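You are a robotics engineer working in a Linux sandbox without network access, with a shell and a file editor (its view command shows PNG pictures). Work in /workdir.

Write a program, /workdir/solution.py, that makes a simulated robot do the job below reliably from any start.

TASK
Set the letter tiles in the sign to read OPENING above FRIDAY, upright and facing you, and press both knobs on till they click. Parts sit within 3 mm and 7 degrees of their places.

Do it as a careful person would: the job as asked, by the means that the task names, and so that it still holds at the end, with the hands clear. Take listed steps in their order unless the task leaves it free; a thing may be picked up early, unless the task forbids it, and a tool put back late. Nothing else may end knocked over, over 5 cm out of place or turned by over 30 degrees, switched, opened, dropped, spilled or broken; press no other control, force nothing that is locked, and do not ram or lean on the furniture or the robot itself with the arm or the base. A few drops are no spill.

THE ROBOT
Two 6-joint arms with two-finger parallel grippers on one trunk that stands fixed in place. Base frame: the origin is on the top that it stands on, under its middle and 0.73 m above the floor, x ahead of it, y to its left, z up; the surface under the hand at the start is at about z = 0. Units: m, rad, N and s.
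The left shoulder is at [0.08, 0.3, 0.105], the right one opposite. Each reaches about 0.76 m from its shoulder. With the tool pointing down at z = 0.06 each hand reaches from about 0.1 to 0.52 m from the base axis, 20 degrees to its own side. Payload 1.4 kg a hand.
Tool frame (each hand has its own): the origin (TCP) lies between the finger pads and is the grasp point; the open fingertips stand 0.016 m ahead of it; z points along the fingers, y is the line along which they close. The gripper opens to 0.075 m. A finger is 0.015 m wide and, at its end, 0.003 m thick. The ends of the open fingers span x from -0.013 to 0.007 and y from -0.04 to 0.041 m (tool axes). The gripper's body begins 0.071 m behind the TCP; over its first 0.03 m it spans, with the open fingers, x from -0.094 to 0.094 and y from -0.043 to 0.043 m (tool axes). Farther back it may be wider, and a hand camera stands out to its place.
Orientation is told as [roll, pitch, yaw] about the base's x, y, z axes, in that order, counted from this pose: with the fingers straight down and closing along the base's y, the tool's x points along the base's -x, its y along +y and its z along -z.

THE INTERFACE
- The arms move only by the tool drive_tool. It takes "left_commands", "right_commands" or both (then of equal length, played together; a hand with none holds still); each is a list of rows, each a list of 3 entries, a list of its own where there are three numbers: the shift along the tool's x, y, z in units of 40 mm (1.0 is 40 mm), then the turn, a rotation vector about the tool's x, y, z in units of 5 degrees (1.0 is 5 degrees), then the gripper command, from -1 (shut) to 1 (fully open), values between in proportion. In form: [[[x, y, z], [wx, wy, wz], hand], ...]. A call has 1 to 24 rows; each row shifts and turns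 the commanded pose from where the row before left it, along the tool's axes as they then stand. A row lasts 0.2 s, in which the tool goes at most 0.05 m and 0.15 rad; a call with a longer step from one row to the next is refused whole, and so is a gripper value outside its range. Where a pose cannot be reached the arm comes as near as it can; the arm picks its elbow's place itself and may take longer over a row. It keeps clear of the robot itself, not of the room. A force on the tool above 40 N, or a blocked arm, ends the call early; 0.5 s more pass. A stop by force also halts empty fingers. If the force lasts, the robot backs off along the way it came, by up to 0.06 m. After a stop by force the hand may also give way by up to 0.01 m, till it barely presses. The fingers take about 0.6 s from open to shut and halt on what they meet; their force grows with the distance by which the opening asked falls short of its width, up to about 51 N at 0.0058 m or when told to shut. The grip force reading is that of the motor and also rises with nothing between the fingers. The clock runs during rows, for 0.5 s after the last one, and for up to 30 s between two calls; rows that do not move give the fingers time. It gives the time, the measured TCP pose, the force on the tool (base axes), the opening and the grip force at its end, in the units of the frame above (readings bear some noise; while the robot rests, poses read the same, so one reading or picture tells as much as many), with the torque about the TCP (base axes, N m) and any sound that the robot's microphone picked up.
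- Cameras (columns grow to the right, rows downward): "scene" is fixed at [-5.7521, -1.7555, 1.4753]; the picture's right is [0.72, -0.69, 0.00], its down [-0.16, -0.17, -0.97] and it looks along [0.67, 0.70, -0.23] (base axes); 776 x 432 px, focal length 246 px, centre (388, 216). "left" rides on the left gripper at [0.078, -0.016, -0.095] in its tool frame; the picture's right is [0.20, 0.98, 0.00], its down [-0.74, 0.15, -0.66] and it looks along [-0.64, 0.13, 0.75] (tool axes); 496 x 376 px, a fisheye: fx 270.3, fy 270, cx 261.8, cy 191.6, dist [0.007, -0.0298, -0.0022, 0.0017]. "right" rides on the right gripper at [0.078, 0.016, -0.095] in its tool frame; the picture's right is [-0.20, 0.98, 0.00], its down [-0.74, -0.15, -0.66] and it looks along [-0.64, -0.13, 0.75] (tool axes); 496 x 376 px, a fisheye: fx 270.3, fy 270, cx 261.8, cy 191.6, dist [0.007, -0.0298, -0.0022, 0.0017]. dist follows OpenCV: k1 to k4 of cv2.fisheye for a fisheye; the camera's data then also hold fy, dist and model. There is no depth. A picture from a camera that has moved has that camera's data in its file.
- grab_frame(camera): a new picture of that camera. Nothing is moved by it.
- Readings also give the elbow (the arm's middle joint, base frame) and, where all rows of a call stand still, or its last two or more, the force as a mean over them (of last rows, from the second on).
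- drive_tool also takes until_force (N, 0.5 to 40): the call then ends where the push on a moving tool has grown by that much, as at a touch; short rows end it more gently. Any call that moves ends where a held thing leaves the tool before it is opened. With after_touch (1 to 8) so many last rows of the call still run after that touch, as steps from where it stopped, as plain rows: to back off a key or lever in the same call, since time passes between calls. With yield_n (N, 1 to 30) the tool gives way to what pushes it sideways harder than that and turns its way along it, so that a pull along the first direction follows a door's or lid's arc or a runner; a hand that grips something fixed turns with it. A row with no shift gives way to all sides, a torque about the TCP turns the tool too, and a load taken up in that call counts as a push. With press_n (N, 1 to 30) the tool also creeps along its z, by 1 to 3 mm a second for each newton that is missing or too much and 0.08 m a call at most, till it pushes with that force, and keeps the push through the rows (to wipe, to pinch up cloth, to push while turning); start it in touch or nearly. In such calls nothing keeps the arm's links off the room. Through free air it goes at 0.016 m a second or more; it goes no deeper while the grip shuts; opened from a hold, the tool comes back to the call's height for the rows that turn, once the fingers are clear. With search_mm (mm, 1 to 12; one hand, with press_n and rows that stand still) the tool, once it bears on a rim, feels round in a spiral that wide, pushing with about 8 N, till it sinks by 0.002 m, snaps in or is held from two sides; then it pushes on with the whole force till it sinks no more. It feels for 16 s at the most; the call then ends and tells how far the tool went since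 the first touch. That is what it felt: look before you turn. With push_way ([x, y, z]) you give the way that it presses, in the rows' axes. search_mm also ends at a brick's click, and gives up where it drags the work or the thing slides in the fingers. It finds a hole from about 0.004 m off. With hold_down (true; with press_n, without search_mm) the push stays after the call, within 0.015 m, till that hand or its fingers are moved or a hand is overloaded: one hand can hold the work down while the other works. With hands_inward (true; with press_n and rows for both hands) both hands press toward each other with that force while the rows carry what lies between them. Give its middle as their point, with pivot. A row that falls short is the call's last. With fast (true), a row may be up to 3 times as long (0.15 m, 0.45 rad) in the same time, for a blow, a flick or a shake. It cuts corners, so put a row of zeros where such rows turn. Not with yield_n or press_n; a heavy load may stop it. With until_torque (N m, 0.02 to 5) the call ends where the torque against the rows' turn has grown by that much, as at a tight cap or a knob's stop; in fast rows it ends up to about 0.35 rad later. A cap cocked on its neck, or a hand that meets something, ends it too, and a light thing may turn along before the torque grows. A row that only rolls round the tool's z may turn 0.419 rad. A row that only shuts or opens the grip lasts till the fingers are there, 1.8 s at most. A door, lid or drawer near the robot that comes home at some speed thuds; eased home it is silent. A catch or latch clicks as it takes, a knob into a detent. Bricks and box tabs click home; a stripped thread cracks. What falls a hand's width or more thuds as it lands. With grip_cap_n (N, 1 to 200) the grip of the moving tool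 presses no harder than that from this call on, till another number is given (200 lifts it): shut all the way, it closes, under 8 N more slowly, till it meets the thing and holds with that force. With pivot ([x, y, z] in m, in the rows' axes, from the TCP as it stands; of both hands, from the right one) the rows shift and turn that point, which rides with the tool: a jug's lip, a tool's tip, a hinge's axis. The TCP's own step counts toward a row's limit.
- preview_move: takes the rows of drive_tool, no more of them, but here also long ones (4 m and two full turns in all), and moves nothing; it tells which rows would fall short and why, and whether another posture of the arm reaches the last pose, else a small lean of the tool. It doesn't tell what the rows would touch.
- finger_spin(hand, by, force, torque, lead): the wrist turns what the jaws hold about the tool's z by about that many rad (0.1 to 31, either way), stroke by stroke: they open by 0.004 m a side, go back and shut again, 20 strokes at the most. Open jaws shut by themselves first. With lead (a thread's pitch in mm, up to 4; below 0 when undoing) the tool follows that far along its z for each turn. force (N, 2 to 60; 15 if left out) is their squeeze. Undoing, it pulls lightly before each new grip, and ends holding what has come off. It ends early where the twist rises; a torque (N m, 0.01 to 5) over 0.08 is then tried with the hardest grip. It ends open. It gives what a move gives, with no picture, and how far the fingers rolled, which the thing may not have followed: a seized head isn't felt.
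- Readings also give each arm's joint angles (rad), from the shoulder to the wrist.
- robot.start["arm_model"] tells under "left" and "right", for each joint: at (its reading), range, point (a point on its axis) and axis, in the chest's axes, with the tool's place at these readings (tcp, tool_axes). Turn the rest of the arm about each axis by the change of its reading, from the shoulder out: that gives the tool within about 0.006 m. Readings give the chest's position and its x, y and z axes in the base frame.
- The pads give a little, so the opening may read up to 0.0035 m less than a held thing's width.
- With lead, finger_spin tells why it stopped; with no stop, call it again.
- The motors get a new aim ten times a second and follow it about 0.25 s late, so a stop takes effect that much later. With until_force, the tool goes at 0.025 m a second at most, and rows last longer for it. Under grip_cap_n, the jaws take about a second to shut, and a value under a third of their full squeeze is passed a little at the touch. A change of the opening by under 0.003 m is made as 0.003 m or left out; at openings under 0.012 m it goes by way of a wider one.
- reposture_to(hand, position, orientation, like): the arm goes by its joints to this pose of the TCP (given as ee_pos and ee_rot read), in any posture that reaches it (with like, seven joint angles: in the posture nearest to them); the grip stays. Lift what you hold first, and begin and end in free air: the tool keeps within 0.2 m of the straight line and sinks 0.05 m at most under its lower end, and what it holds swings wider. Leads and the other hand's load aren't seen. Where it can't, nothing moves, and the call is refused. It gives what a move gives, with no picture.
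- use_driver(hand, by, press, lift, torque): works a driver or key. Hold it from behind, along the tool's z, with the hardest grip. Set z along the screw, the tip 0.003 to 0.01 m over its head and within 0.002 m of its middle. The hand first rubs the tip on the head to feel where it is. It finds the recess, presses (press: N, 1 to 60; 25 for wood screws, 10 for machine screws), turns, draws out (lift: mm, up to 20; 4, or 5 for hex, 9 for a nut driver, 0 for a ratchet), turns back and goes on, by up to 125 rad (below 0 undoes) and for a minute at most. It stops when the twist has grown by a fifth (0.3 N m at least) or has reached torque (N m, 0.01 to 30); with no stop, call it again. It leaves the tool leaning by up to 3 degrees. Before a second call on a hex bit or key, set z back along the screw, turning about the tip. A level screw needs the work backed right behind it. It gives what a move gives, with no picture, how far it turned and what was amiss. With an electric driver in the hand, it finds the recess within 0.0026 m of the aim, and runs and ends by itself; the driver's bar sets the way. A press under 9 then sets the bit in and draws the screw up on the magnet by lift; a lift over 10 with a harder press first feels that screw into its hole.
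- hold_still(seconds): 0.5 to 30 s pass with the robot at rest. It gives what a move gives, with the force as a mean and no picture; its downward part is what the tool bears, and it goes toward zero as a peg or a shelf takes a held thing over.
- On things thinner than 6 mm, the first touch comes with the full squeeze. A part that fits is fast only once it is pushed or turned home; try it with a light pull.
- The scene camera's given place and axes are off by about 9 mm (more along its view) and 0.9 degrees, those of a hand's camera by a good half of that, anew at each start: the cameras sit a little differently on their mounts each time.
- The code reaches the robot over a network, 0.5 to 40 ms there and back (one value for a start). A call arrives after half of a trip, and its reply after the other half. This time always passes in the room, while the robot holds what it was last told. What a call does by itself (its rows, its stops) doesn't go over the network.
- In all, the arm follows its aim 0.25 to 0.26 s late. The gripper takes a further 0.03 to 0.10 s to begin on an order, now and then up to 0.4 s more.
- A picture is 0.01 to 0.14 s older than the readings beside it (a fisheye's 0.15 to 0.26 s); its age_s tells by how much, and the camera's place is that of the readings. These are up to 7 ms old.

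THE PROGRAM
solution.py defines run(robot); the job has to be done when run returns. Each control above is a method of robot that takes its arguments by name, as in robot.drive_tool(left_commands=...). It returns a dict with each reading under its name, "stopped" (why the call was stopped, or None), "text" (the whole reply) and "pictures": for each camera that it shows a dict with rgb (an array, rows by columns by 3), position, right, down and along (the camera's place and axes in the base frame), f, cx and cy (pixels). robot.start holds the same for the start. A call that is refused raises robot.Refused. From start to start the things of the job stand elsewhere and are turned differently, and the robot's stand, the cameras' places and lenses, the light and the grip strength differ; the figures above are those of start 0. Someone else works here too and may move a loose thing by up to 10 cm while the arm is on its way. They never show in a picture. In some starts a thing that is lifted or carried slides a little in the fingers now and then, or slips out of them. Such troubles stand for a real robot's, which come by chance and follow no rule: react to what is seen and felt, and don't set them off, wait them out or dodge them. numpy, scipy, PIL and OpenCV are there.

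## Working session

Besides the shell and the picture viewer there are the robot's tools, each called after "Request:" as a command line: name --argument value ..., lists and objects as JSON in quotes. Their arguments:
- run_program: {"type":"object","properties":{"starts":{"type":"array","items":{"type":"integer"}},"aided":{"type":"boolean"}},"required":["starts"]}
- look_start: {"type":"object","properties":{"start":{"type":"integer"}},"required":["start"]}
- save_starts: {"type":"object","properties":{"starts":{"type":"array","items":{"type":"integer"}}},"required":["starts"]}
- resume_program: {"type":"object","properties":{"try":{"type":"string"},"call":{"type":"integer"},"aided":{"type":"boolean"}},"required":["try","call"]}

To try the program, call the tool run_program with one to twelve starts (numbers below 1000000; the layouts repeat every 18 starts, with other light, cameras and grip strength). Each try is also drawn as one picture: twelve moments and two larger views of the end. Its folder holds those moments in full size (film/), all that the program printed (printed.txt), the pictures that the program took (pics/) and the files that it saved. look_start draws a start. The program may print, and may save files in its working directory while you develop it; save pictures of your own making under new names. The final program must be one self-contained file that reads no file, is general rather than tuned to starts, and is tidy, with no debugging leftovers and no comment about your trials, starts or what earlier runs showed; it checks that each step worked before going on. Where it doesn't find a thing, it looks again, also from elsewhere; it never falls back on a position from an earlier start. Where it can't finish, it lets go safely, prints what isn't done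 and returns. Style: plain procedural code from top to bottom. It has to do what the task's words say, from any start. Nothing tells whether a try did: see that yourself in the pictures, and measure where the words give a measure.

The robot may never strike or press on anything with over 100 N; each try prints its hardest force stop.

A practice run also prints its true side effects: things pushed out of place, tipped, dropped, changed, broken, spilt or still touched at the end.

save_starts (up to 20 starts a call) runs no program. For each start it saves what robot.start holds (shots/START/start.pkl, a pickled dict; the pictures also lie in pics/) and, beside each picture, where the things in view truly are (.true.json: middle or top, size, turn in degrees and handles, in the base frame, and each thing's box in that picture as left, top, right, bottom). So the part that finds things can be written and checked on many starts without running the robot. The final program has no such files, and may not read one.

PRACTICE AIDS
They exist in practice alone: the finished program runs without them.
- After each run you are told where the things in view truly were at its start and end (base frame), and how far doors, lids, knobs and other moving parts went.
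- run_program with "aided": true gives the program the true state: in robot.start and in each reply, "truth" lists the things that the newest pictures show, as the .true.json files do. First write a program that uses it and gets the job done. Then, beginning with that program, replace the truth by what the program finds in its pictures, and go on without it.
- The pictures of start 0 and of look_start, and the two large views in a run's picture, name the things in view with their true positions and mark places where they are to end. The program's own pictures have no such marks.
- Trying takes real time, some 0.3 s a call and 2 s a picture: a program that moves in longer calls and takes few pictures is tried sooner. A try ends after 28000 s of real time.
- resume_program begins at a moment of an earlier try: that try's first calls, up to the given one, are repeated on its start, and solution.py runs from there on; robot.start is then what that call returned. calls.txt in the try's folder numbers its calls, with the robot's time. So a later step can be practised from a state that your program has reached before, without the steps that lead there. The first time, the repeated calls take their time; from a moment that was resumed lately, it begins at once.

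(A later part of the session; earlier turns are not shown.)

```bash
cd /workdir; cp -r src src_bak_022; cat src/p1_base.py src/p2_shapes.py src/p3_vision.py
```

```text
"""Set the letter tiles in the sign to read OPENING above FRIDAY and press both knobs on.

The hand cameras find the sign, the holders, the tiles and the knobs by fitting their shapes to the
pictures. The same fits teach a filter how far each arm is from where it reads. Every pick and
every insertion is aimed by a fresh picture and checked by another.
"""
import itertools
import math
from types import SimpleNamespace as Record

import cv2
import numpy as np
from scipy.ndimage import correlate1d, gaussian_filter, gaussian_filter1d, maximum_filter
from scipy.optimize import linear_sum_assignment
from scipy.spatial import ConvexHull

MM, DEG = 0.001, math.pi / 180
WORDS = ("OPENING", "FRIDAY")
SIDE = {"left": 1.0, "right": -1.0}
OTHER = {"left": "right", "right": "left"}
UP = np.array([0.0, 0.0, 1.0])
W = Record()  # all that is known about the robot and the table; run() fills it


class Trouble(Exception):
    """A step did not work; the caller looks again and tries anew."""


# ---------------------------------------------------------------- rigid motions

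def rx(a):
    c, s = math.cos(a), math.sin(a)
    return np.array([[1, 0, 0], [0, c, -s], [0, s, c]])


def ry(a):
    c, s = math.cos(a), math.sin(a)
    return np.array([[c, 0, s], [0, 1, 0], [-s, 0, c]])


def rz(a):
    c, s = math.cos(a), math.sin(a)
    return np.array([[c, -s, 0], [s, c, 0], [0, 0, 1]])


def rot(vector):
    return cv2.Rodrigues(np.array(vector, float))[0]


def rotvec(R):
    axis = np.array([R[2, 1] - R[1, 2], R[0, 2] - R[2, 0], R[1, 0] - R[0, 1]]) / 2
    sine, cosine = norm(axis), (R[0, 0] + R[1, 1] + R[2, 2] - 1) / 2
    if cosine < -0.9:
        return cv2.Rodrigues(np.array(R))[0].ravel()
    return axis * (math.atan2(sine, cosine) / sine if sine > 1e-12 else 1)


def frame(R=np.eye(3), p=(0, 0, 0)):
    T = np.eye(4)
    T[:3, :3], T[:3, 3] = R, p
    return T


def shift(x, y, z):
    return frame(p=(x, y, z))


def inv(T):
    return frame(T[:3, :3].T, -T[:3, :3].T @ T[:3, 3])


def carry(T, points):
    return np.asarray(points) @ T[:3, :3].T + T[:3, 3]


def exp6(v):
    return frame(rot(v[:3]), v[3:6])


def log6(T):
    return np.concatenate([rotvec(T[:3, :3]), T[:3, 3]])


def norm(v):
    return np.sqrt(np.sum(np.square(v), axis=-1))


def unit(v):
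    return v / (norm(v)[..., None] + 1e-12)


def spread(turn, move):
    """Covariance of a pose from its standard deviations in degrees and millimetres."""
    return np.diag(np.r_[np.ones(3) * turn * DEG, np.ones(3) * move * MM] ** 2)


# ---------------------------------------------------------------- the arm

DOWN = np.diag([-1.0, 1.0, -1.0])
UPPER, FORE, WRIST, HAND, ASIDE = 0.264, math.hypot(0.245, 0.06), 0.0741, 0.1661, 0.044
ELBOW_ZERO = math.pi / 2 + math.atan2(0.06, 0.245)
LOWEST = np.array([-2.583, -1.535, 0.035, -1.535, 0.035, -2.059])
HIGHEST = np.array([3.019, 2.059, 3.054, 1.535, 3.106, 2.059])
HOME = np.array([-30, -10, 90, 82, 90, 0]) * DEG  # raised and swung outward


def foot(hand):
    return np.array([0.06, SIDE[hand] * 0.3, 0.0])


def chain(hand, q):
    """The places of shoulder, elbow and both wrist joints, and the tool's pose."""
    side = SIDE[hand]
    R = rz(-side * q[0])
    rise = ELBOW_ZERO - q[1] - q[2]
    shoulder = foot(hand) + R @ (0.02, 0, 0.105)
    elbow = shoulder + R @ (UPPER * math.sin(q[1]), 0, UPPER * math.cos(q[1]))
    bend = elbow + R @ (FORE * math.cos(rise), 0, FORE * math.sin(rise))
    R = R @ ry(q[1] + q[2] + q[3] - math.pi)
    wrist = bend - WRIST * R[:, 2]
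    R = R @ rx(side * (q[4] - math.pi / 2)) @ rz(side * q[5]) @ DOWN
    return (shoulder, elbow, bend, wrist), frame(R, wrist + HAND * R[:, 2] + ASIDE * R[:, 0])


def forward(hand, q):
    return chain(hand, q)[1]


def inverse(hand, T):
    """Joint angles for a tool pose; None where the arm is too short."""
    side = SIDE[hand]
    wrist = T[:3, 3] - HAND * T[:3, 2] - ASIDE * T[:3, 0] - foot(hand)
    swing = math.atan2(wrist[1], wrist[0])
    R = rz(-swing) @ T[:3, :3] @ DOWN
    pitch = math.atan2(R[0, 2], R[2, 2])
    lean = math.asin(min(1, max(-1, -R[1, 2])))
    out = math.hypot(wrist[0], wrist[1]) - 0.02 + WRIST * math.sin(pitch)
    up = wrist[2] - 0.105 + WRIST * math.cos(pitch)
    span, slope = math.hypot(out, up), math.atan2(up, out)
    if not 0.03 < span < UPPER + FORE - 1e-4:
        return None
    q2 = math.pi / 2 - slope - math.acos((UPPER ** 2 + span ** 2 - FORE ** 2) / (2 * UPPER * span))
    q3 = ELBOW_ZERO - q2 - slope + math.acos((FORE ** 2 + span ** 2 - UPPER ** 2) / (2 * FORE * span))
    return np.array([-side * swing, q2, q3, pitch + math.pi - q2 - q3, side * lean + math.pi / 2,
                     side * math.atan2(R[1, 0], R[1, 1])])


def wrist_bend(q):
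    """A wrist may stop short of its stated range, and the sooner the farther the arm is stretched out."""
    return q[3] + 0.2 * q[1] - 0.1 * q[2]


def spare(hand, q):
    """How far the joints are from their limits, and from folding the hand onto the shoulder."""
    if q is None:
        return -1.0
    return min((q - LOWEST).min(), (HIGHEST - q).min(), q[2] - 14 * DEG, q[1] + 55 * DEG, W.wrist_stop[hand] - wrist_bend(q))


def tool_pose(p, heading=0.0, pitch=0.0):
    return frame(rz(heading) @ ry(-pitch) @ DOWN, p)


# ---------------------------------------------------------------- shapes (millimetres)

TABLE, DARK, BASE, BRASS, WOOD, CREAM, BROWN, INK = range(8)
TILE_THICK, TILE_WIDE, TILE_TALL = 9 * MM, 44 * MM, 66 * MM
BALL_RADIUS, COLLAR_END = 12.5 * MM, 24 * MM


def solid(corners, material):
    """A convex body with its edges and face planes."""
    points = np.array(corners, float) * MM
    hull = ConvexHull(points)
    edges, normals = [], []
    for i, (triangle, beside) in enumerate(zip(hull.simplices, hull.neighbors)):
        for k, j in enumerate(beside):
            if j > i and hull.equations[i, :3] @ hull.equations[j, :3] < 0.9995:
                edges.append(np.delete(triangle, k))
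                normals.append(hull.equations[[i, j], :3])
    middle = (points.min(0) + points.max(0)) / 2
    return Record(points=points, edges=np.array(edges), normals=np.array(normals), material=material,
                  planes=np.unique(hull.equations.round(7), axis=0), middle=middle,
                  radius=norm(points - middle).max())


def box(xs, ys, zs, material):
    return solid([(x, y, z) for x in xs for y in ys for z in zs], material)


def turned(x, y, rings, material, sides=16):
    angles = np.arange(sides) * 2 * math.pi / sides
    return solid([(x + r * math.cos(a), y + r * math.sin(a), z) for r, z in rings for a in angles], material)


def rail(slots, gap, length, outer, wall, end, material):
    """A row of slots: two side walls and the dividers between them."""
    x, _, z = slots[0]
    ys = sorted(slot[1] for slot in slots)
    first, last = ys[0] - length / 2 - end, ys[-1] + length / 2 + end
    walls = [box((x + k * gap / 2, x + k * outer / 2), (first, last), (z, z + wall), material) for k in (-1, 1)]
    spans = zip([first] + [y + length / 2 for y in ys], [y - length / 2 for y in ys] + [last])
    return walls + [box((x - gap / 2, x + gap / 2), span, (z, z + wall), material) for span in spans]


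# Slots from left to right, back row first. A thing's x points away from the robot.
SIGN_ROWS = [[(30, (3 - i) * 50.1, 56) for i in range(7)], [(-30, (2.5 - i) * 50.1, 12) for i in range(6)]]
SIGN_WALL, HOLDER_WALL = 15.2, 11.0
POSTS = [(30, 192.4, 104), (30, -192.4, 104)]
HOLDER_ROWS = {hand: [[(36, (1.5 - i) * 54, 40) for i in range(4)],
                      [(-34, (1 + side / 2 - i) * 54, 12) for i in range(3)]] for hand, side in SIDE.items()}


def sign_shape():
    parts = [box((-49.6, 49.6), (-205, 205), (0, 12), BASE), box((17.1, 42.9), (-178, 178), (12, 56), BASE)]
    for row in SIGN_ROWS:
        parts += rail(row, 11.35, 46.4, 18.9, SIGN_WALL, 3.8, BRASS)
    for x, y, z in POSTS:
        parts += [turned(x, y, [(9.5, 12), (9.5, z)], BRASS),
                  turned(x, y, [(3.8, z), (3.8, z + 10), (2.3, z + 12)], BRASS, 10)]
    return parts


def holder_shape(hand):
    parts = [box((-54.5, 54.5), (-110, 110), (0, 12), WOOD), box((22.7, 49.3), (-109.5, 109.5), (12, 40), WOOD)]
    for row in HOLDER_ROWS[hand]:
        parts += rail(row, 13, 47, 19.5, HOLDER_WALL, 3.4, WOOD)
    return parts


def drawing_shape():
    """A leaning sheet with a picture of the finished sign on it."""
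    def patch(ys, heights, proud, material):
        return solid([(-96 + z * 184 / 265 - d, y, z) for y in ys for z in heights for d in (0, proud)], material)
    return [solid([(x, y, z) for x, z in ((-96, 0), (96, 0), (88, 265)) for y in (-210, 210)], CREAM),
            patch((-194, 194), (41, 53), 0.3, BASE), patch((-171, 171), (53, 131), 0.3, BASE),
            patch((-142, 142), (61, 119), 0.6, CREAM), patch((-192, -175), (53, 200), 0.3, BRASS),
            patch((175, 192), (53, 200), 0.3, BRASS)]


def finger_shapes(opening):
    """Both fingers in the tool's frame, from sections of (z, x range, y range)."""
    sections = [(16, (-5.5, 5.9), (0, 2.6)), (-4.5, (-24.3, 4.1), (0.6, 6.9)), (-36.3, (-55.2, 5.3), (3.2, 18.3))]
    return [solid([(x, k * (opening / MM / 2 + y), z) for z, xs, ys in sections[j:j + 2] for x in xs for y in ys], DARK)
            for k in (-1, 1) for j in (0, 1)]


def hand_shape(opening):
    """All of the gripper that its own camera sees."""
    half = opening / MM / 2
    roots = [solid([(x, k * (half + y), z) for z, xs, ys in [(-36.3, (-55.2, 5.3), (3.2, 18.3)), (-57, (-70, 9), (1, 31)),
                                                             (-72, (-70, 9), (1, 31))] for x in xs for y in ys], DARK)
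             for k in (-1, 1)]
    return finger_shapes(opening) + roots + [box((-100, 0), (-60, 60), (-120, -64), DARK)]


# A tile's origin is the middle of its bottom, and its letter looks along -x.
# A knob's origin is the middle of its ball, and its collar lies along -z.
TILE = [box((-4.5, 4), (-22, 22), (0, 66), CREAM), box((4, 4.5), (-21.5, 21.5), (0.5, 65.5), BROWN)]
TILE_SHADE = [box((-6, 6), (-23, 23), (63, 68), DARK)]  # between the fingers, the top of a tile lies in their shadow
KNOB = [turned(0, 0, [(10.15, -23.2), (10.15, -10.9)], BRASS),
        turned(0, 0, [(12.65 * math.cos(a * DEG), 12.65 * math.sin(a * DEG)) for a in range(-80, 81, 20)], BRASS)]
FIXTURES = {"sign": sign_shape(), "left": holder_shape("left"), "right": holder_shape("right"),
            "drawing": drawing_shape(), "carton": [box((-70, 70), (-110, 110), (0, 80), WOOD)]}


# ---------------------------------------------------------------- pictures

# Pictures are turned by half a turn, so that the fingers hang from the top.
FOCAL, CENTRE, SIZE = np.array([270.3, 270.0]), np.array([233.2, 183.4]), (496, 376)
LENS = (0.007, -0.0298, -0.0022, 0.0017)

# How each material looks beside the gripper's body: share, then mean and spread of
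# log(red / green), log(green / blue) and log(green).
LOOKS = [
    (TABLE, 1.5, (-0.16, -0.085, 1.25), (0.025, 0.025, 0.22)), (TABLE, 0.5, (-0.135, -0.06, 0.7), (0.03, 0.035, 0.35)),
    (DARK, 1.0, (-0.01, -0.01, 0.15), (0.03, 0.035, 0.22)), (DARK, 0.5, (0.02, 0.05, -0.1), (0.04, 0.045, 0.3)),
    (BASE, 0.6, (0.14, -0.03, 0.55), (0.05, 0.035, 0.28)), (BASE, 0.4, (0.27, 0.1, -0.1), (0.05, 0.055, 0.3)),
    (BRASS, 0.4, (0.35, 0.8, 0.1), (0.08, 0.16, 0.4)), (BRASS, 0.6, (0.17, 0.56, 0.85), (0.07, 0.12, 0.45)),
    (WOOD, 0.45, (0.25, 0.36, 0.8), (0.035, 0.05, 0.3)), (WOOD, 0.55, (0.17, 0.25, 1.2), (0.035, 0.045, 0.25)),
    (CREAM, 0.7, (0.06, 0.09, 1.35), (0.04, 0.045, 0.28)), (CREAM, 0.4, (-0.01, 0.01, 1.6), (0.03, 0.04, 0.25)),
    (BROWN, 0.5, (0.39, 0.43, 0.5), (0.055, 0.065, 0.25)),
    (INK, 0.4, (0.6, 0.21, 0.15), (0.14, 0.11, 0.3)), (INK, 0.1, (0.32, 0.15, 0.65), (0.07, 0.06, 0.2)),
]
COLOUR_LOW, COLOUR_STEP, COLOUR_BINS = np.array([-0.6, -0.6, 1.7]), np.array([0.025, 0.035, 0.07]), (90, 75, 58)


def lens(angle):
    square = angle * angle
    return 1 + square * (LENS[0] + square * (LENS[1] + square * (LENS[2] + square * LENS[3])))


def project(points):
    off = np.hypot(points[..., 0], points[..., 1]) + 1e-12
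    angle = np.minimum(np.arctan2(off, points[..., 2]), 1.5)
    return CENTRE + FOCAL * points[..., :2] * (angle * lens(angle) / off)[..., None]


def rays_of(pixels):
    flat = (pixels - CENTRE) / FOCAL
    angle = off = norm(flat) + 1e-12
    for _ in range(8):
        angle = off / lens(np.minimum(angle, 1.3))
    return np.concatenate([flat * (np.sin(angle) / off)[..., None], np.cos(angle)[..., None]], -1)


def in_view(pixels, margin=4):
    inside = ((pixels > margin) & (pixels < np.array(SIZE) - 1 - margin)).all(-1)
    return inside & (norm(pixels - CENTRE) < 262)


def sample(image, pixels):
    """An image of bytes at an array of pixels (rows, columns, 2), from 0 to 1; it may have many channels."""
    at = pixels.astype(np.float32)
    if image.ndim == 3 and image.shape[2] > 4:
        return np.concatenate([sample(image[..., :4], at), sample(image[..., 4:], at)], -1)
    return cv2.remap(image, at[..., 0], at[..., 1], cv2.INTER_LINEAR, borderMode=cv2.BORDER_REPLICATE) / np.float32(255)


def colour_of(rgb):
    logs = np.log(rgb + 6)
    return np.stack([logs[..., 0] - logs[..., 1], logs[..., 1] - logs[..., 2], logs[..., 1]], -1)


def colour_bin(colour):
    bins = np.clip((colour - COLOUR_LOW) / COLOUR_STEP, 0, np.array(COLOUR_BINS) - 1).astype(int)
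    return np.ravel_multi_index(np.moveaxis(bins, -1, 0), COLOUR_BINS)


def make_palette(images):
    """A table from colour to the chance of each material, for one camera's cast and exposure."""
    body = np.median([colour_of(cv2.blur(image[12:44, 180:300].astype(np.float32), (5, 5))) for image in images], (0, 1, 2))
    random = np.random.default_rng(0)
    counts = np.zeros((8, np.prod(COLOUR_BINS)), np.float32)
    for material, share, mean, deviation in LOOKS:
        noise = random.normal(size=(60000, 3)) / np.sqrt(random.chisquare(7, (60000, 1)) / 7)
        a, b, green = (body + mean + noise * deviation).clip(-3, 8).T
        rgb = (np.exp(np.stack([green + a, green, green - b], -1)) - 6).clip(0, 255)
        counts[material] += share * np.bincount(colour_bin(colour_of(rgb)), minlength=counts.shape[1])
    counts = counts.reshape(8, *COLOUR_BINS)
    counts = (gaussian_filter(counts, (0, 1, 1, 1)) + 0.02 * gaussian_filter(counts, (0, 4, 4, 4))).reshape(8, -1)
    return np.ascontiguousarray((255 * counts / (counts.sum(0) + 1e-3)).T.round(), np.uint8)


def develop(pic):
    """Work out which material each pixel shows."""
    rgb = pic.image.astype(np.float32)
    pic.root = np.uint8(15.8 * np.sqrt(rgb + 4) + 0.5)
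    pic.chance = W.palette[pic.hand][colour_bin(colour_of(cv2.GaussianBlur(rgb, (0, 0), 0.6)))]


def cast(rays, things):
    """Depth, material and index of what each ray meets first; a thing is (solids, pose in the camera)."""
    depth, material, index = np.full(len(rays), np.inf), np.full(len(rays), TABLE), np.full(len(rays), -1)
    for k, (solids, M) in enumerate(things):
        eye, ways = -M[:3, :3].T @ M[:3, 3], rays @ M[:3, :3]
        for part in solids:
            to_middle = part.middle - eye
            gap = to_middle @ to_middle - part.radius ** 2
            near = np.flatnonzero(ways @ to_middle > math.sqrt(gap)) if gap > 0 else np.arange(len(ways))
            height = -(part.planes[:, :3] @ eye + part.planes[:, 3])
            front = height < 0
            if not len(near) or not front.any():
                continue
            rate = part.planes[:, :3] @ ways[near].T
            enter = (height[front, None] / np.minimum(rate[front], -1e-9)).max(0)
            leave = (height[~front, None] / np.maximum(rate[~front], 1e-9)).min(0)
            hit = (enter < leave) & (enter < depth[near])
            depth[near[hit]], material[near[hit]], index[near[hit]] = enter[hit], part.material, k
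    return depth, material, index


def outline(solids, M, others, spacing=3.0):
    """Points on the visible edges of a thing, with their normals in the picture and the materials on both sides."""
    eye = -M[:3, :3].T @ M[:3, 3]
    ends = np.concatenate([part.points[part.edges] for part in solids])
    normals = np.concatenate([part.normals for part in solids])
    facing = np.einsum("ejk,ek->ej", normals, eye - ends[:, 0]) > 0
    sharp = np.einsum("ek,ek->e", normals[:, 0], normals[:, 1]) < 0.6
    ends = ends[(facing[:, 0] != facing[:, 1]) | (facing[:, 0] & sharp)]
    along = ends[:, 1] - ends[:, 0]
    count = np.ceil(norm(along) * FOCAL[0] / norm(ends.mean(1) - eye) / spacing).astype(int).clip(1, 150)
    edge = np.repeat(np.arange(len(count)), count)
    share = (np.arange(len(edge)) - np.repeat(np.cumsum(count) - count, count) + 0.5) / count[edge]
    points = ends[edge, 0] + along[edge] * share[:, None]
    pixels, distance = project(carry(M, points)), norm(points - eye)
    tangent = project(carry(M, points + 1e-4 * unit(along)[edge])) - pixels
    keep = in_view(pixels) & (norm(tangent) * distance > 2e-5 * FOCAL[0])
    points, pixels, distance, across = points[keep], pixels[keep], distance[keep], unit(tangent[keep, ::-1] * (-1, 1))
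    rays = rays_of(np.concatenate([pixels - 1.2 * across, pixels, pixels + 1.2 * across]))
    depth, material, index = (v.reshape(3, -1) for v in cast(rays, [(solids, M)] + others))
    keep = (depth[1] > distance - 0.7 * MM) & (index == 0).any(0) & ~((index > 0) & (depth < distance - 4 * MM)).any(0)
    return Record(points=points[keep], across=across[keep], before=material[0, keep], after=material[2, keep])


def contrast(pic, edges, line):
    chance, each = sample(pic.chance, line), np.arange(len(line))
    return (chance[each, :, edges.after] - chance[each, :, edges.before]) * in_view(line, 0)


def match(pic, edges, pixels, reach):
    """For each edge point: how far along its normal the picture shows that edge, and how clearly."""
    step = max(0.5, reach / 5)
    steps = np.arange(-round(2.5 * reach / step) - 6, round(2.5 * reach / step) + 7) * step
    line = pixels[:, None] + edges.across[:, None] * steps[None, :, None]
    taps = np.arange(-6, 7)
    kernel = taps * np.exp(-(taps * step / max(1.5, reach / 2)) ** 2 / 2)
    score = correlate1d(contrast(pic, edges, line), kernel / kernel[7:].sum(), axis=1).clip(0, None) / 2
    if reach <= 1.5:
        slope = 3.2 * norm(correlate1d(sample(pic.root, line), [-0.5, -1, -1, 0, 1, 1, 0.5], axis=1))
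        score = slope / (slope + 1) * (0.3 + score)
    score, steps, each = score[:, 6:-6], steps[6:-6], np.arange(len(pixels))
    best = np.argmax(score * np.exp(-(steps / (1.5 * reach)) ** 2 / 2), 1).clip(1, len(steps) - 2)
    for _ in range(2):
        best = (best + np.argmax([score[each, best + k] + 1e-9 * (k == 0) for k in (-1, 0, 1)], 0) - 1).clip(1, len(steps) - 2)
    left, peak, right = (score[each, best + k] for k in (-1, 0, 1))
    between = ((right - left) / (2 * (2 * peak - left - right) + 1e-6)).clip(-0.5, 0.5)
    return steps[best] + step * between, peak * ((peak >= left) & (peak >= right))


def fit(pic, solids, M, cov, others=(), reach=12, start=np.zeros(6)):
    """Move a thing from its expected pose M in the camera, within cov, till its edges lie on the picture's.

    The result tells the pose, the share of edges that were found (good) and their number (count).
    """
    change, nudges = start, [exp6(1e-5 * axis) for axis in np.eye(6)]
    for width in [r for r in (24, 16, 12, 8, 5, 3, 2, 1.5, 1) if r <= max(reach, 2)]:
        edges = outline(solids, M @ exp6(change), list(others), 3 if width < 8 else 6)
        if len(edges.points) < 10:
            return Record(M=M, change=start, good=0.0, count=0, support=0.0, strain=0.0)
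        for _ in range(2):
            now = M @ exp6(change)
            pixels = project(carry(now, edges.points))
            offset, clear = match(pic, edges, pixels, width)
            J = np.stack([((project(carry(now @ nudge, edges.points)) - pixels) * edges.across).sum(1)
                          for nudge in nudges], 1) / 1e-5
            offset = offset + J @ change
            for _ in range(4):
                weight = (clear / width) ** 2 / (1 + ((offset - J @ change) / (0.7 * width)) ** 2) ** 2
                weight /= max(0.5, (clear ** 2).sum() / 60)
                info = J.T @ (J * weight[:, None])
                pull = np.linalg.solve(np.eye(6) + info @ cov, J.T @ (weight * offset))
                change = cov @ pull
    M = M @ exp6(change)
    line = project(carry(M, edges.points))[:, None] + edges.across[:, None] * np.array([-2.0, 2.0])[:, None]
    found = (np.diff(contrast(pic, edges, line))[:, 0] > 0.5)[edges.before != edges.after]
    return Record(M=M, change=change, pull=pull, info=info, strain=float(pull @ change),
                  support=float(np.mean(clear / (1 + (offset - J @ change) ** 2))),
                  good=float(found.mean()) if len(found) else 0.0, count=len(found))
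```

```bash
cd /workdir; cat src/p4_filter.py src/p5_find.py src/p6_room.py
```

```text
# ---------------------------------------------------------------- where arms and fixtures truly are

# For each arm: offsets of the joints, their sag and their play, the foot's pose, the hand's pose on the wrist,
# and a rest that changes from posture to posture.
OFFSET, SAG, PLAY, FOOT, FLANGE, REST = (slice(6 * k, 6 * k + 6) for k in range(6))
ARM_SPREAD = np.r_[[1.2 * DEG] + [2 * DEG] * 5, np.array([0, 1, 1, 3, 3, 0]) * DEG, [0.15 * DEG] * 6,
                   [0.6 * DEG] * 3, [8 * MM] * 3, [1 * DEG] * 3, [2 * MM] * 3, [0.4 * DEG] * 3, [1.8 * MM] * 3]
USUAL_PLAY = np.array([0.3, 0, 0, 0.1, 0.2, 0.2]) * DEG
FRICTION = np.array([0.5, 1.05, 1.05, 0.85, 0.7, 0.75]) * DEG
ARM_AT = {"left": 0, "right": 36}
FIXTURE_AT = {name: slice(72 + 3 * k, 75 + 3 * k) for k, name in enumerate(FIXTURES)}


def reset_filter():
    W.state = np.zeros(72 + 3 * len(FIXTURES))
    W.cov = np.diag(np.r_[ARM_SPREAD, ARM_SPREAD, np.zeros(3 * len(FIXTURES))] ** 2)
    W.posture = {hand: np.zeros(6) for hand in SIDE}


def arm_state(hand, state=None):
    return (W.state if state is None else state)[ARM_AT[hand]:ARM_AT[hand] + 36]


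def levers(hand, q, point=(-0.04, 0, -0.09)):
    """The lever that a weight at this point of the tool has on each joint; by default it is the hand's own."""
    joints, tool = chain(hand, q)
    arms = carry(tool, point) - np.array(joints)
    outward = rz(-SIDE[hand] * q[0])
    return np.r_[0, arms[:3] @ outward[:, 0], arms[3] @ outward[:, 1] * SIDE[hand], 0]


def joint_error(hand, q, lag, errors):
    """True less read joint angles; lag is the command's lead over the reading."""
    return errors[OFFSET] + errors[SAG] * levers(hand, q) * 4 - (USUAL_PLAY + errors[PLAY]) * np.clip(lag / FRICTION, -1, 1)


def true_pose(hand, q, lag=np.zeros(6), state=None):
    errors = arm_state(hand, state)
    tool = forward(hand, q + joint_error(hand, q, lag, errors))
    return exp6(errors[FOOT]) @ tool @ exp6(errors[FLANGE] + errors[REST])


def joints_for(hand, T):
    """The readings at which the tool truly has pose T; None where it is out of reach."""
    errors = arm_state(hand)
    q = inverse(hand, inv(exp6(errors[FOOT])) @ T @ inv(exp6(errors[FLANGE] + errors[REST])))
    return None if q is None else q - joint_error(hand, q - errors[OFFSET], np.zeros(6), errors)


def fixture_pose(name, state=None):
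    x, y, yaw = (W.state if state is None else state)[FIXTURE_AT[name]]
    return frame(rz(yaw), (x, y, 0))


def camera_pose(pic, state=None):
    return true_pose(pic.hand, pic.q, pic.lag, state) @ W.mount[pic.hand]


def age_rest(pic):
    """The unexplained rest of an arm's error is forgotten as the arm moves."""
    keep = 0.8 * math.exp(-norm(pic.q - W.posture[pic.hand]) / (25 * DEG))
    W.posture[pic.hand] = pic.q
    rest = ARM_AT[pic.hand] + np.arange(36)[REST]
    W.state[rest] *= keep
    W.cov[rest] *= keep
    W.cov[:, rest] *= keep
    W.cov[rest, rest] += (1 - keep ** 2) * ARM_SPREAD[REST] ** 2


def place_fixture(name, place, doubt):
    """Start afresh with a fixture's x, y and yaw."""
    at = FIXTURE_AT[name]
    W.state[at], W.cov[at], W.cov[:, at] = place, 0, 0
    W.cov[at, at] = np.diag([doubt, doubt, doubt / 0.2]) ** 2
    W.found.add(name)


def sensitivity(pic, pose_of):
    """A thing's expected pose in the camera, and how that changes with the filter's state."""
    M = inv(camera_pose(pic)) @ pose_of(W.state)
    J = np.zeros((6, len(W.state)))
    for k in np.r_[ARM_AT[pic.hand]:ARM_AT[pic.hand] + 36, 72:len(W.state)]:
        state = W.state.copy()
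        state[k] += 1e-5
        J[:, k] = log6(inv(camera_pose(pic, state) @ M) @ pose_of(state)) / 1e-5
    return M, J


def learn_height(hand, points, floor):
    """The lowest of these points of the tool rests on a floor: let the filter learn from it, if that is believable."""
    def height(state):
        return carry(true_pose(hand, W.q[hand], lag_of(hand), state), points)[:, 2].min() - floor

    error = height(W.state)
    if abs(error) < 10 * MM:
        J = np.array([height(W.state + 1e-5 * axis) - error for axis in np.eye(len(W.state))]) / 1e-5
        gain = W.cov @ J / (J @ W.cov @ J + (0.8 * MM) ** 2)
        W.state, W.cov = W.state - gain * error, W.cov - np.outer(gain, J @ W.cov)
    note("touched", error / MM)


def reach_for(solids, M, cov):
    """How many pixels a thing's edges may be off."""
    ends = np.concatenate([part.points for part in solids])
    pixels = project(carry(M, ends))
    ends, pixels = ends[in_view(pixels, -60)], pixels[in_view(pixels, -60)]
    if not len(ends):
        return 0
    values, vectors = np.linalg.eigh(cov)
    moves = [norm(project(carry(M @ exp6(v), ends)) - pixels) for v in (vectors * np.sqrt(values.clip(0, None))).T]
    return 2 + 1.3 * np.median(norm(np.transpose(moves)))


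def scenery(pic, without=()):
    """All known things as (solids, pose in the camera), but for those named."""
    view = inv(camera_pose(pic))
    things = [(pic.gripper, inv(W.mount[pic.hand]))]
    things += [(FIXTURES[name], view @ fixture_pose(name)) for name in sorted(W.found) if name not in without]
    for part in W.parts:
        if not any(part is other for other in without) and part.where in ("seated", "loose", pic.hand):
            things.append((part.shape, inv(W.mount[pic.hand]) @ part.pose if part.where == pic.hand else view @ pose_of(part)))
    return things


def pose_of(part):
    """Where a seated or loose part is."""
    return seat_pose(part.seat) @ part.pose if part.where == "seated" else part.pose


def seat_pose(seat):
    return fixture_pose(seat.fixture) @ shift(*seat.place)


def sight_fixture(pic, name, solids=None, least=0.45):
    """Fit a fixture to the picture and let the filter learn from it. Gives the fit; None where it isn't seen."""
    solids = solids or FIXTURES[name]
    M, J = sensitivity(pic, lambda state: fixture_pose(name, state))
    cov = J @ W.cov @ J.T
    reach = reach_for(solids, M, cov)
    if not reach:
        return None
    seen = fit(pic, solids, M, cov + spread(0.15, 0.5), scenery(pic, [name]), reach)
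    if seen.count < 40:
        return None
    seen.agrees = seen.good > least and seen.strain < 40
    if seen.agrees:
        gain = W.cov @ J.T
        W.state = W.state + gain @ seen.pull
        W.cov = W.cov - gain @ np.linalg.solve(np.eye(6) + seen.info @ (cov + spread(0.15, 0.5)), seen.info) @ gain.T
        W.cov = (W.cov + W.cov.T) / 2
    return seen


# ---------------------------------------------------------------- finding things

CELL = 10 * MM
GRID_X, GRID_Y = np.arange(-0.05, 0.85, CELL), np.arange(-0.95, 0.95, CELL)
LEVELS = np.array([0, 12, 30, 50, 70, 95, 130, 170, 210, 250]) * MM
GRID = np.stack(np.meshgrid(LEVELS, GRID_X, GRID_Y, indexing="ij"), -1)[..., [1, 2, 0]]
PIXELS = np.stack(np.meshgrid(np.arange(0.0, SIZE[0]), np.arange(0.0, SIZE[1])), -1)
RAYS = rays_of(PIXELS)
ALIKE = np.eye(8, dtype=np.float32)
ALIKE[[BASE, BASE, CREAM, BROWN], [INK, BROWN, INK, INK]] = 0.6


def calibrate_mount(hand, pics):
    """Find where the camera truly sits on the gripper, from the fingers' outline. Tells whether that fits well."""
    side = SIDE[hand]
    axes = np.array([[-side * 0.2025, 0.739, -0.643], [-0.9792, -side * 0.153, side * 0.133], [0, 0.656, 0.754]])
    given = frame(rot(rotvec(axes)), (0.078, -side * 0.016, -0.095))
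    lever = np.stack([log6(given @ exp6(1e-5 * axis) @ inv(given)) / 1e-5 for axis in np.eye(6)], 1)
    M, cov = inv(given), lever @ spread(0.5, np.array([4, 4, 10])) @ lever.T
    for wide in (True, False):
        group = [pic for pic in pics if pic.hand == hand and (pic.opening > 0.05) == wide]
        steady = Record(chance=np.zeros_like(group[0].chance), root=np.uint8(np.mean([pic.root for pic in group], 0, np.float32)))
        steady.chance[..., DARK] = np.sort([pic.chance[..., DARK] for pic in group], 0)[len(group) // 4]
        steady.chance[..., TABLE] = 255 - steady.chance[..., DARK]
        gripper, change = hand_shape(np.mean([pic.opening for pic in group])), np.zeros(6)
        for reach in (24, 16, 8) if wide else (5,):
            seen = fit(steady, gripper[:4], M, cov, [(gripper[4:], M @ exp6(change))], reach, change)
            change = seen.change
        M, cov = seen.M, np.linalg.inv(np.linalg.inv(cov) + seen.info)
    W.mount[hand] = inv(M)
    note("mount", hand, seen.good)
    return seen.good > 0.8


def mask_of(things, grow):
    """The pixels that these things cover, grown by some pixels."""
    covered = cast(RAYS[1::3, 1::3].reshape(-1, 3), things)[2].reshape(RAYS[1::3, 1::3].shape[:2]) >= 0
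    covered = cv2.resize(covered.astype(np.uint8), SIZE, interpolation=cv2.INTER_NEAREST)
    return cv2.dilate(covered, cv2.getStructuringElement(cv2.MORPH_ELLIPSE, (2 * grow + 1,) * 2)) > 0


def vote_volume(pics):
    """For each material and each cell over the table: how well the pictures agree that it is there."""
    total, views = np.zeros(GRID.shape[:3] + (8,), np.float32), np.zeros(GRID.shape[:3], np.float32)
    for pic in pics:
        points = carry(inv(camera_pose(pic)), GRID).reshape(-1, len(GRID_Y), 3)
        pixels = project(points)
        free = 255 * np.uint8(~mask_of(scenery(pic)[:1], 5) & in_view(PIXELS))
        weight = (sample(free, pixels) * in_view(pixels) * np.minimum(1, (0.4 / norm(points)) ** 3)).reshape(views.shape)
        total += sample(cv2.blur(pic.chance, (5, 5)), pixels).reshape(total.shape) * weight[..., None]
        views += weight
    share = total @ ALIKE.T / (views[..., None] + 1e-6)
    return np.moveaxis((share - 0.4) * (views / (views + 0.1))[..., None], -1, 0)


def likely_places(volume, solids, count):
    """The x, y and yaw at which a thing best explains the volume."""
    ends = np.concatenate([part.points for part in solids])
    eye = np.array([-0.25, 0, 0.35])
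    shadow = eye[:2] + (ends[:, :2] - eye[:2]) * (eye[2] / (eye[2] - np.minimum(ends[:, 2:], 0.15)))
    low, high = shadow.min(0) - 0.04, shadow.max(0) + (0, 0.04)
    rays = unit(np.array([(x, y, 0) for x in np.linspace(low[0], high[0], 24) for y in np.linspace(low[1], high[1], 28)]) - eye)
    depth, material, index = cast(rays, [(solids, shift(*-eye))])
    points = eye + rays * np.minimum(depth, -eye[2] / rays[:, 2])[:, None]
    around = (points[:, 0] < 0) & (np.abs(points[:, 1]) < ends[:, 1].max() + 0.04)
    points, material = points[(index == 0) | around], material[(index == 0) | around]
    weights = 1 / np.sqrt(np.bincount(material)[material])
    levels = np.abs(points[:, 2:] - LEVELS).argmin(1)
    padded, yaws = np.pad(volume, ((0, 0), (0, 0), (45, 45), (45, 45))), np.arange(-50, 51, 5) * DEG
    score = np.zeros((len(yaws), len(GRID_X), len(GRID_Y)), np.float32)
    for k, yaw in enumerate(yaws):
        cells = np.round(points @ rz(yaw).T / CELL).astype(int) + 45
        for (i, j, _), level, kind, weight in zip(cells, levels, material, weights / weights.sum()):
            score[k] += weight * padded[kind, level, i:i + len(GRID_X), j:j + len(GRID_Y)]
    peaks = np.argwhere((score == maximum_filter(score, (7, 7, 7))) & (score > 0.02))
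    peaks = sorted(peaks, key=lambda at: -score[tuple(at)])[:count]
    return [np.array([GRID_X[i], GRID_Y[j], yaws[k]]) for k, i, j in peaks]


def with_tiles(name):
    """A fixture's shape; a holder's with all its slots filled."""
    slots = sum(HOLDER_ROWS.get(name, []), [])
    return FIXTURES[name] + [solid(part.points / MM + slot, part.material) for slot in slots for part in TILE]


def showing(pics, name):
    """The pictures that show a fixture, the fullest view first."""
    def fullness(pic):
        points = carry(inv(camera_pose(pic)) @ fixture_pose(name), np.concatenate([part.points for part in FIXTURES[name][:2]]))
        return in_view(project(points)).mean() ** 2 / norm(points).mean()
    return sorted((pic for pic in pics if fullness(pic) > 0.3), key=fullness, reverse=True)


def find_fixture(name, pics, volume):
    """Try the likeliest places of a fixture on the pictures, and keep the one that fits them best."""
    solids = with_tiles(name)
    before, best = (W.state.copy(), W.cov.copy()), (0, None, None)
    for place in likely_places(volume, solids, 4):
        W.state, W.cov = before[0].copy(), before[1].copy()
        if any(norm(place[:2] - fixture_pose(other)[:2, 3]) < 0.1 for other in W.found - {name}):
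            continue
        place_fixture(name, place, 0.015)
        fits = []
        for pic in showing(pics, name)[:4]:
            age_rest(pic)
            fits.append(sight_fixture(pic, name, solids, 0.3))
        merit = sum(seen.good * seen.agrees for seen in fits if seen) / max(2, len(fits))
        best = max(best, (merit, W.state, W.cov), key=lambda trial: trial[0])
        if merit > 0.7:
            break
    note("merit", name, best[0])
    if best[0] > 0.25:
        W.state, W.cov = best[1:]
    else:
        W.state, W.cov = before
        W.found.discard(name)


# ---------------------------------------------------------------- keeping clear

def finger_balls():
    """One finger as balls (x, y, z, radius), its inner face at y = 0."""
    depths = [16, -4.5, -36.3, -57]
    balls = []
    for z in (14.5, 11, 7, 3, -2, -7, -13, -20, -28, -38, -50):
        far, near, inner, outer = (np.interp(-z, np.negative(depths), v) for v in
                                   ([-5.5, -24.3, -55.2, -70], [5.9, 4.1, 5.3, 9], [0, 0.6, 3.2, 1], [2.6, 6.9, 18.3, 31]))
        r = (outer - inner) / 2
        balls += [(x, inner + r, z, r) for x in np.linspace(far + r, near - r, 2 + int((near - far) / max(8, 2 * r)))]
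    return np.array(balls) * MM


FINGER_BALLS = finger_balls()
BODY_BALLS = np.array([(x, y, -83, 18) for x in (-78, -55, -32, -10) for y in (-31, -10, 10, 31)]
                      + [(-44, 0, z, 33) for z in (-115, -140)] + [(84, 0, -102, 9), (50, 0, -118, 12)]) * MM
TILE_BALLS = np.array([(0, y, z, 4.5) for y in (-18.5, -9, 0, 9, 18.5) for z in (3.5, 12, 22, 33, 44, 54, 62.5)]) * MM
KNOB_BALLS = np.array([(0, 0, 0, 12.5), (0, 0, -16, 10.5)]) * MM


def block(T, xs, ys, zs):
    """An obstacle: a box given in millimetres in frame T, as its pose and half sizes."""
    spans = np.array([xs, ys, zs]) * MM
    return T @ shift(*spans.mean(1)), np.ptp(spans, axis=1) / 2


def fixture_blocks(name):
    T = fixture_pose(name)
    if name == "drawing":
        return [block(T @ shift(-0.096, 0, 0) @ frame(ry(34.8 * DEG)), (0, 60), (-212, 212), (0, 323))]
    blocks = [block(T, *np.transpose([part.points.min(0), part.points.max(0)]) / MM) for part in FIXTURES[name][:2]]
    if name == "sign":
        blocks += [block(T, (x - 8.5, x + 8.5), (y - 8.5, y + 8.5), (12, z + 12)) for x, y, z in POSTS]
    for row in SIGN_ROWS if name == "sign" else HOLDER_ROWS.get(name, []):
        x, _, z = row[0]
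        wall = SIGN_WALL if name == "sign" else HOLDER_WALL
        blocks.append(block(T, (x - 9.5, x + 9.5), (row[-1][1] - 27, row[0][1] + 27), (z, z + wall)))
    return blocks


def part_block(part, pose):
    return block(pose, *((-4.5, 4.5), (-22, 22), (0, 66)) if part.shape is TILE else ((-11, 11), (-11, 11), (-24, 12)))


def as_room(blocks):
    poses, halves = (np.array(v) for v in zip(*blocks))
    return Record(middles=poses[:, :3, 3], axes=poses[:, :3, :3], halves=halves)


def table_blocks(without=()):
    """What stands on the table: the robot's trunk and feet, the fixtures and the parts."""
    blocks = [block(np.eye(4), (-140, -20), (-60, 60), (0, 700))]
    blocks += [block(shift(*foot(hand)), (-45, 45), (-45, 45), (0, 160)) for hand in SIDE]
    for name in sorted(W.found):
        blocks += fixture_blocks(name)
    return blocks + [part_block(part, pose_of(part)) for part in W.parts
                     if part.where in ("seated", "loose") and not any(part is other for other in without)]


def obstacles(hand, without=(), more=(), other=HOME):
    """All that a hand must not touch: the table, what stands on it, and the other arm at these joint angles."""
    blocks = [block(np.eye(4), (-2000, 2000), (-2000, 2000), (-100, 0))] + table_blocks(without) + list(more)
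    joints, tool = chain(OTHER[hand], other)
    for a, b in zip(joints, joints[1:]):
        z = unit(b - a)
        x = unit(np.cross((0.01, 1, 0), z))
        blocks.append(block(frame(np.transpose([x, np.cross(z, x), z]), a), (-55, 55), (-55, 55), (-50, norm(b - a) / MM + 50)))
    return as_room(blocks + [block(tool, (-130, 110), (-80, 80), (-200, 25))])


def clearance(room, points):
    """How far each point is from the nearest obstacle."""
    off = np.abs((points[None] - room.middles[:, None]) @ room.axes) - room.halves[:, None]
    return norm(off.clip(0, None)).min(0)


def hand_balls(hand, opening):
    fingers = [FINGER_BALLS * (1, k, 1, 1) + (0, k * opening / 2, 0, 0) for k in (-1, 1)]
    return np.concatenate(fingers + [BODY_BALLS, [(0.084, -SIDE[hand] * 0.016, -0.102, 0.021)]])


def part_balls(part, pose):
    balls = TILE_BALLS if part.shape is TILE else KNOB_BALLS
    return np.c_[carry(pose, balls[:, :3]), balls[:, 3]]


def gap(room, T, balls):
    """The least distance from some balls, given in frame T, to the obstacles."""
    points = carry(T, balls[:, :3])
    middle = points.mean(0)
    off = np.abs(np.einsum("mk,mkj->mj", middle - room.middles, room.axes)) - room.halves
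    near = norm(off.clip(0, None)) < (norm(points - middle) + balls[:, 3]).max() + 0.04
    if not near.any():
        return 0.04
    off = np.abs((points[None] - room.middles[near, None]) @ room.axes[near]) - room.halves[near, None]
    return min(0.04, (norm(off.clip(0, None)) + off.max(-1).clip(None, 0) - balls[:, 3]).min())


def arm_gap(room, hand, q, balls):
    """The least distance from the arm and all it carries to the obstacles and to its own upper arm."""
    (shoulder, elbow, bend, wrist), tool = chain(hand, q)
    outboard = np.cross(rz(-SIDE[hand] * q[0])[:, 1], unit(bend - wrist))
    links = np.array([(*point, 0.048) for point in (wrist, bend, (bend + elbow) / 2, elbow)]
                     + [(*(wrist + 0.054 * outboard), 0.044), (*(bend + 0.04 * outboard), 0.044)])
    points, way = carry(tool, balls[:, :3]) - shoulder, unit(elbow - shoulder)
    own = (norm(points - np.outer((points @ way).clip(0, UPPER), way)) - balls[:, 3]).min() - 0.045
    return min(own, gap(room, np.eye(4), links), gap(room, true_pose(hand, q), balls))


def column(hand, T, pivot, axis, heights, slack=3 * DEG):
    """Tool poses straight above T, each leaning about the axis through the pivot as little as the arm's reach asks.

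    The list ends where the reach does.
    """
    toward = np.cross(axis, UP) @ (foot(hand) - pivot)
    poses, lean = [], 0.0
    for height in heights:
        while lean < 42 * DEG:
            pose = shift(*(pivot + height * UP)) @ frame(rot(axis * math.copysign(lean, toward))) @ shift(*-pivot) @ T
            if spare(hand, joints_for(hand, pose)) > slack:
                poses.append(pose)
                break
            lean += 2 * DEG
        else:
            break
    return poses
```

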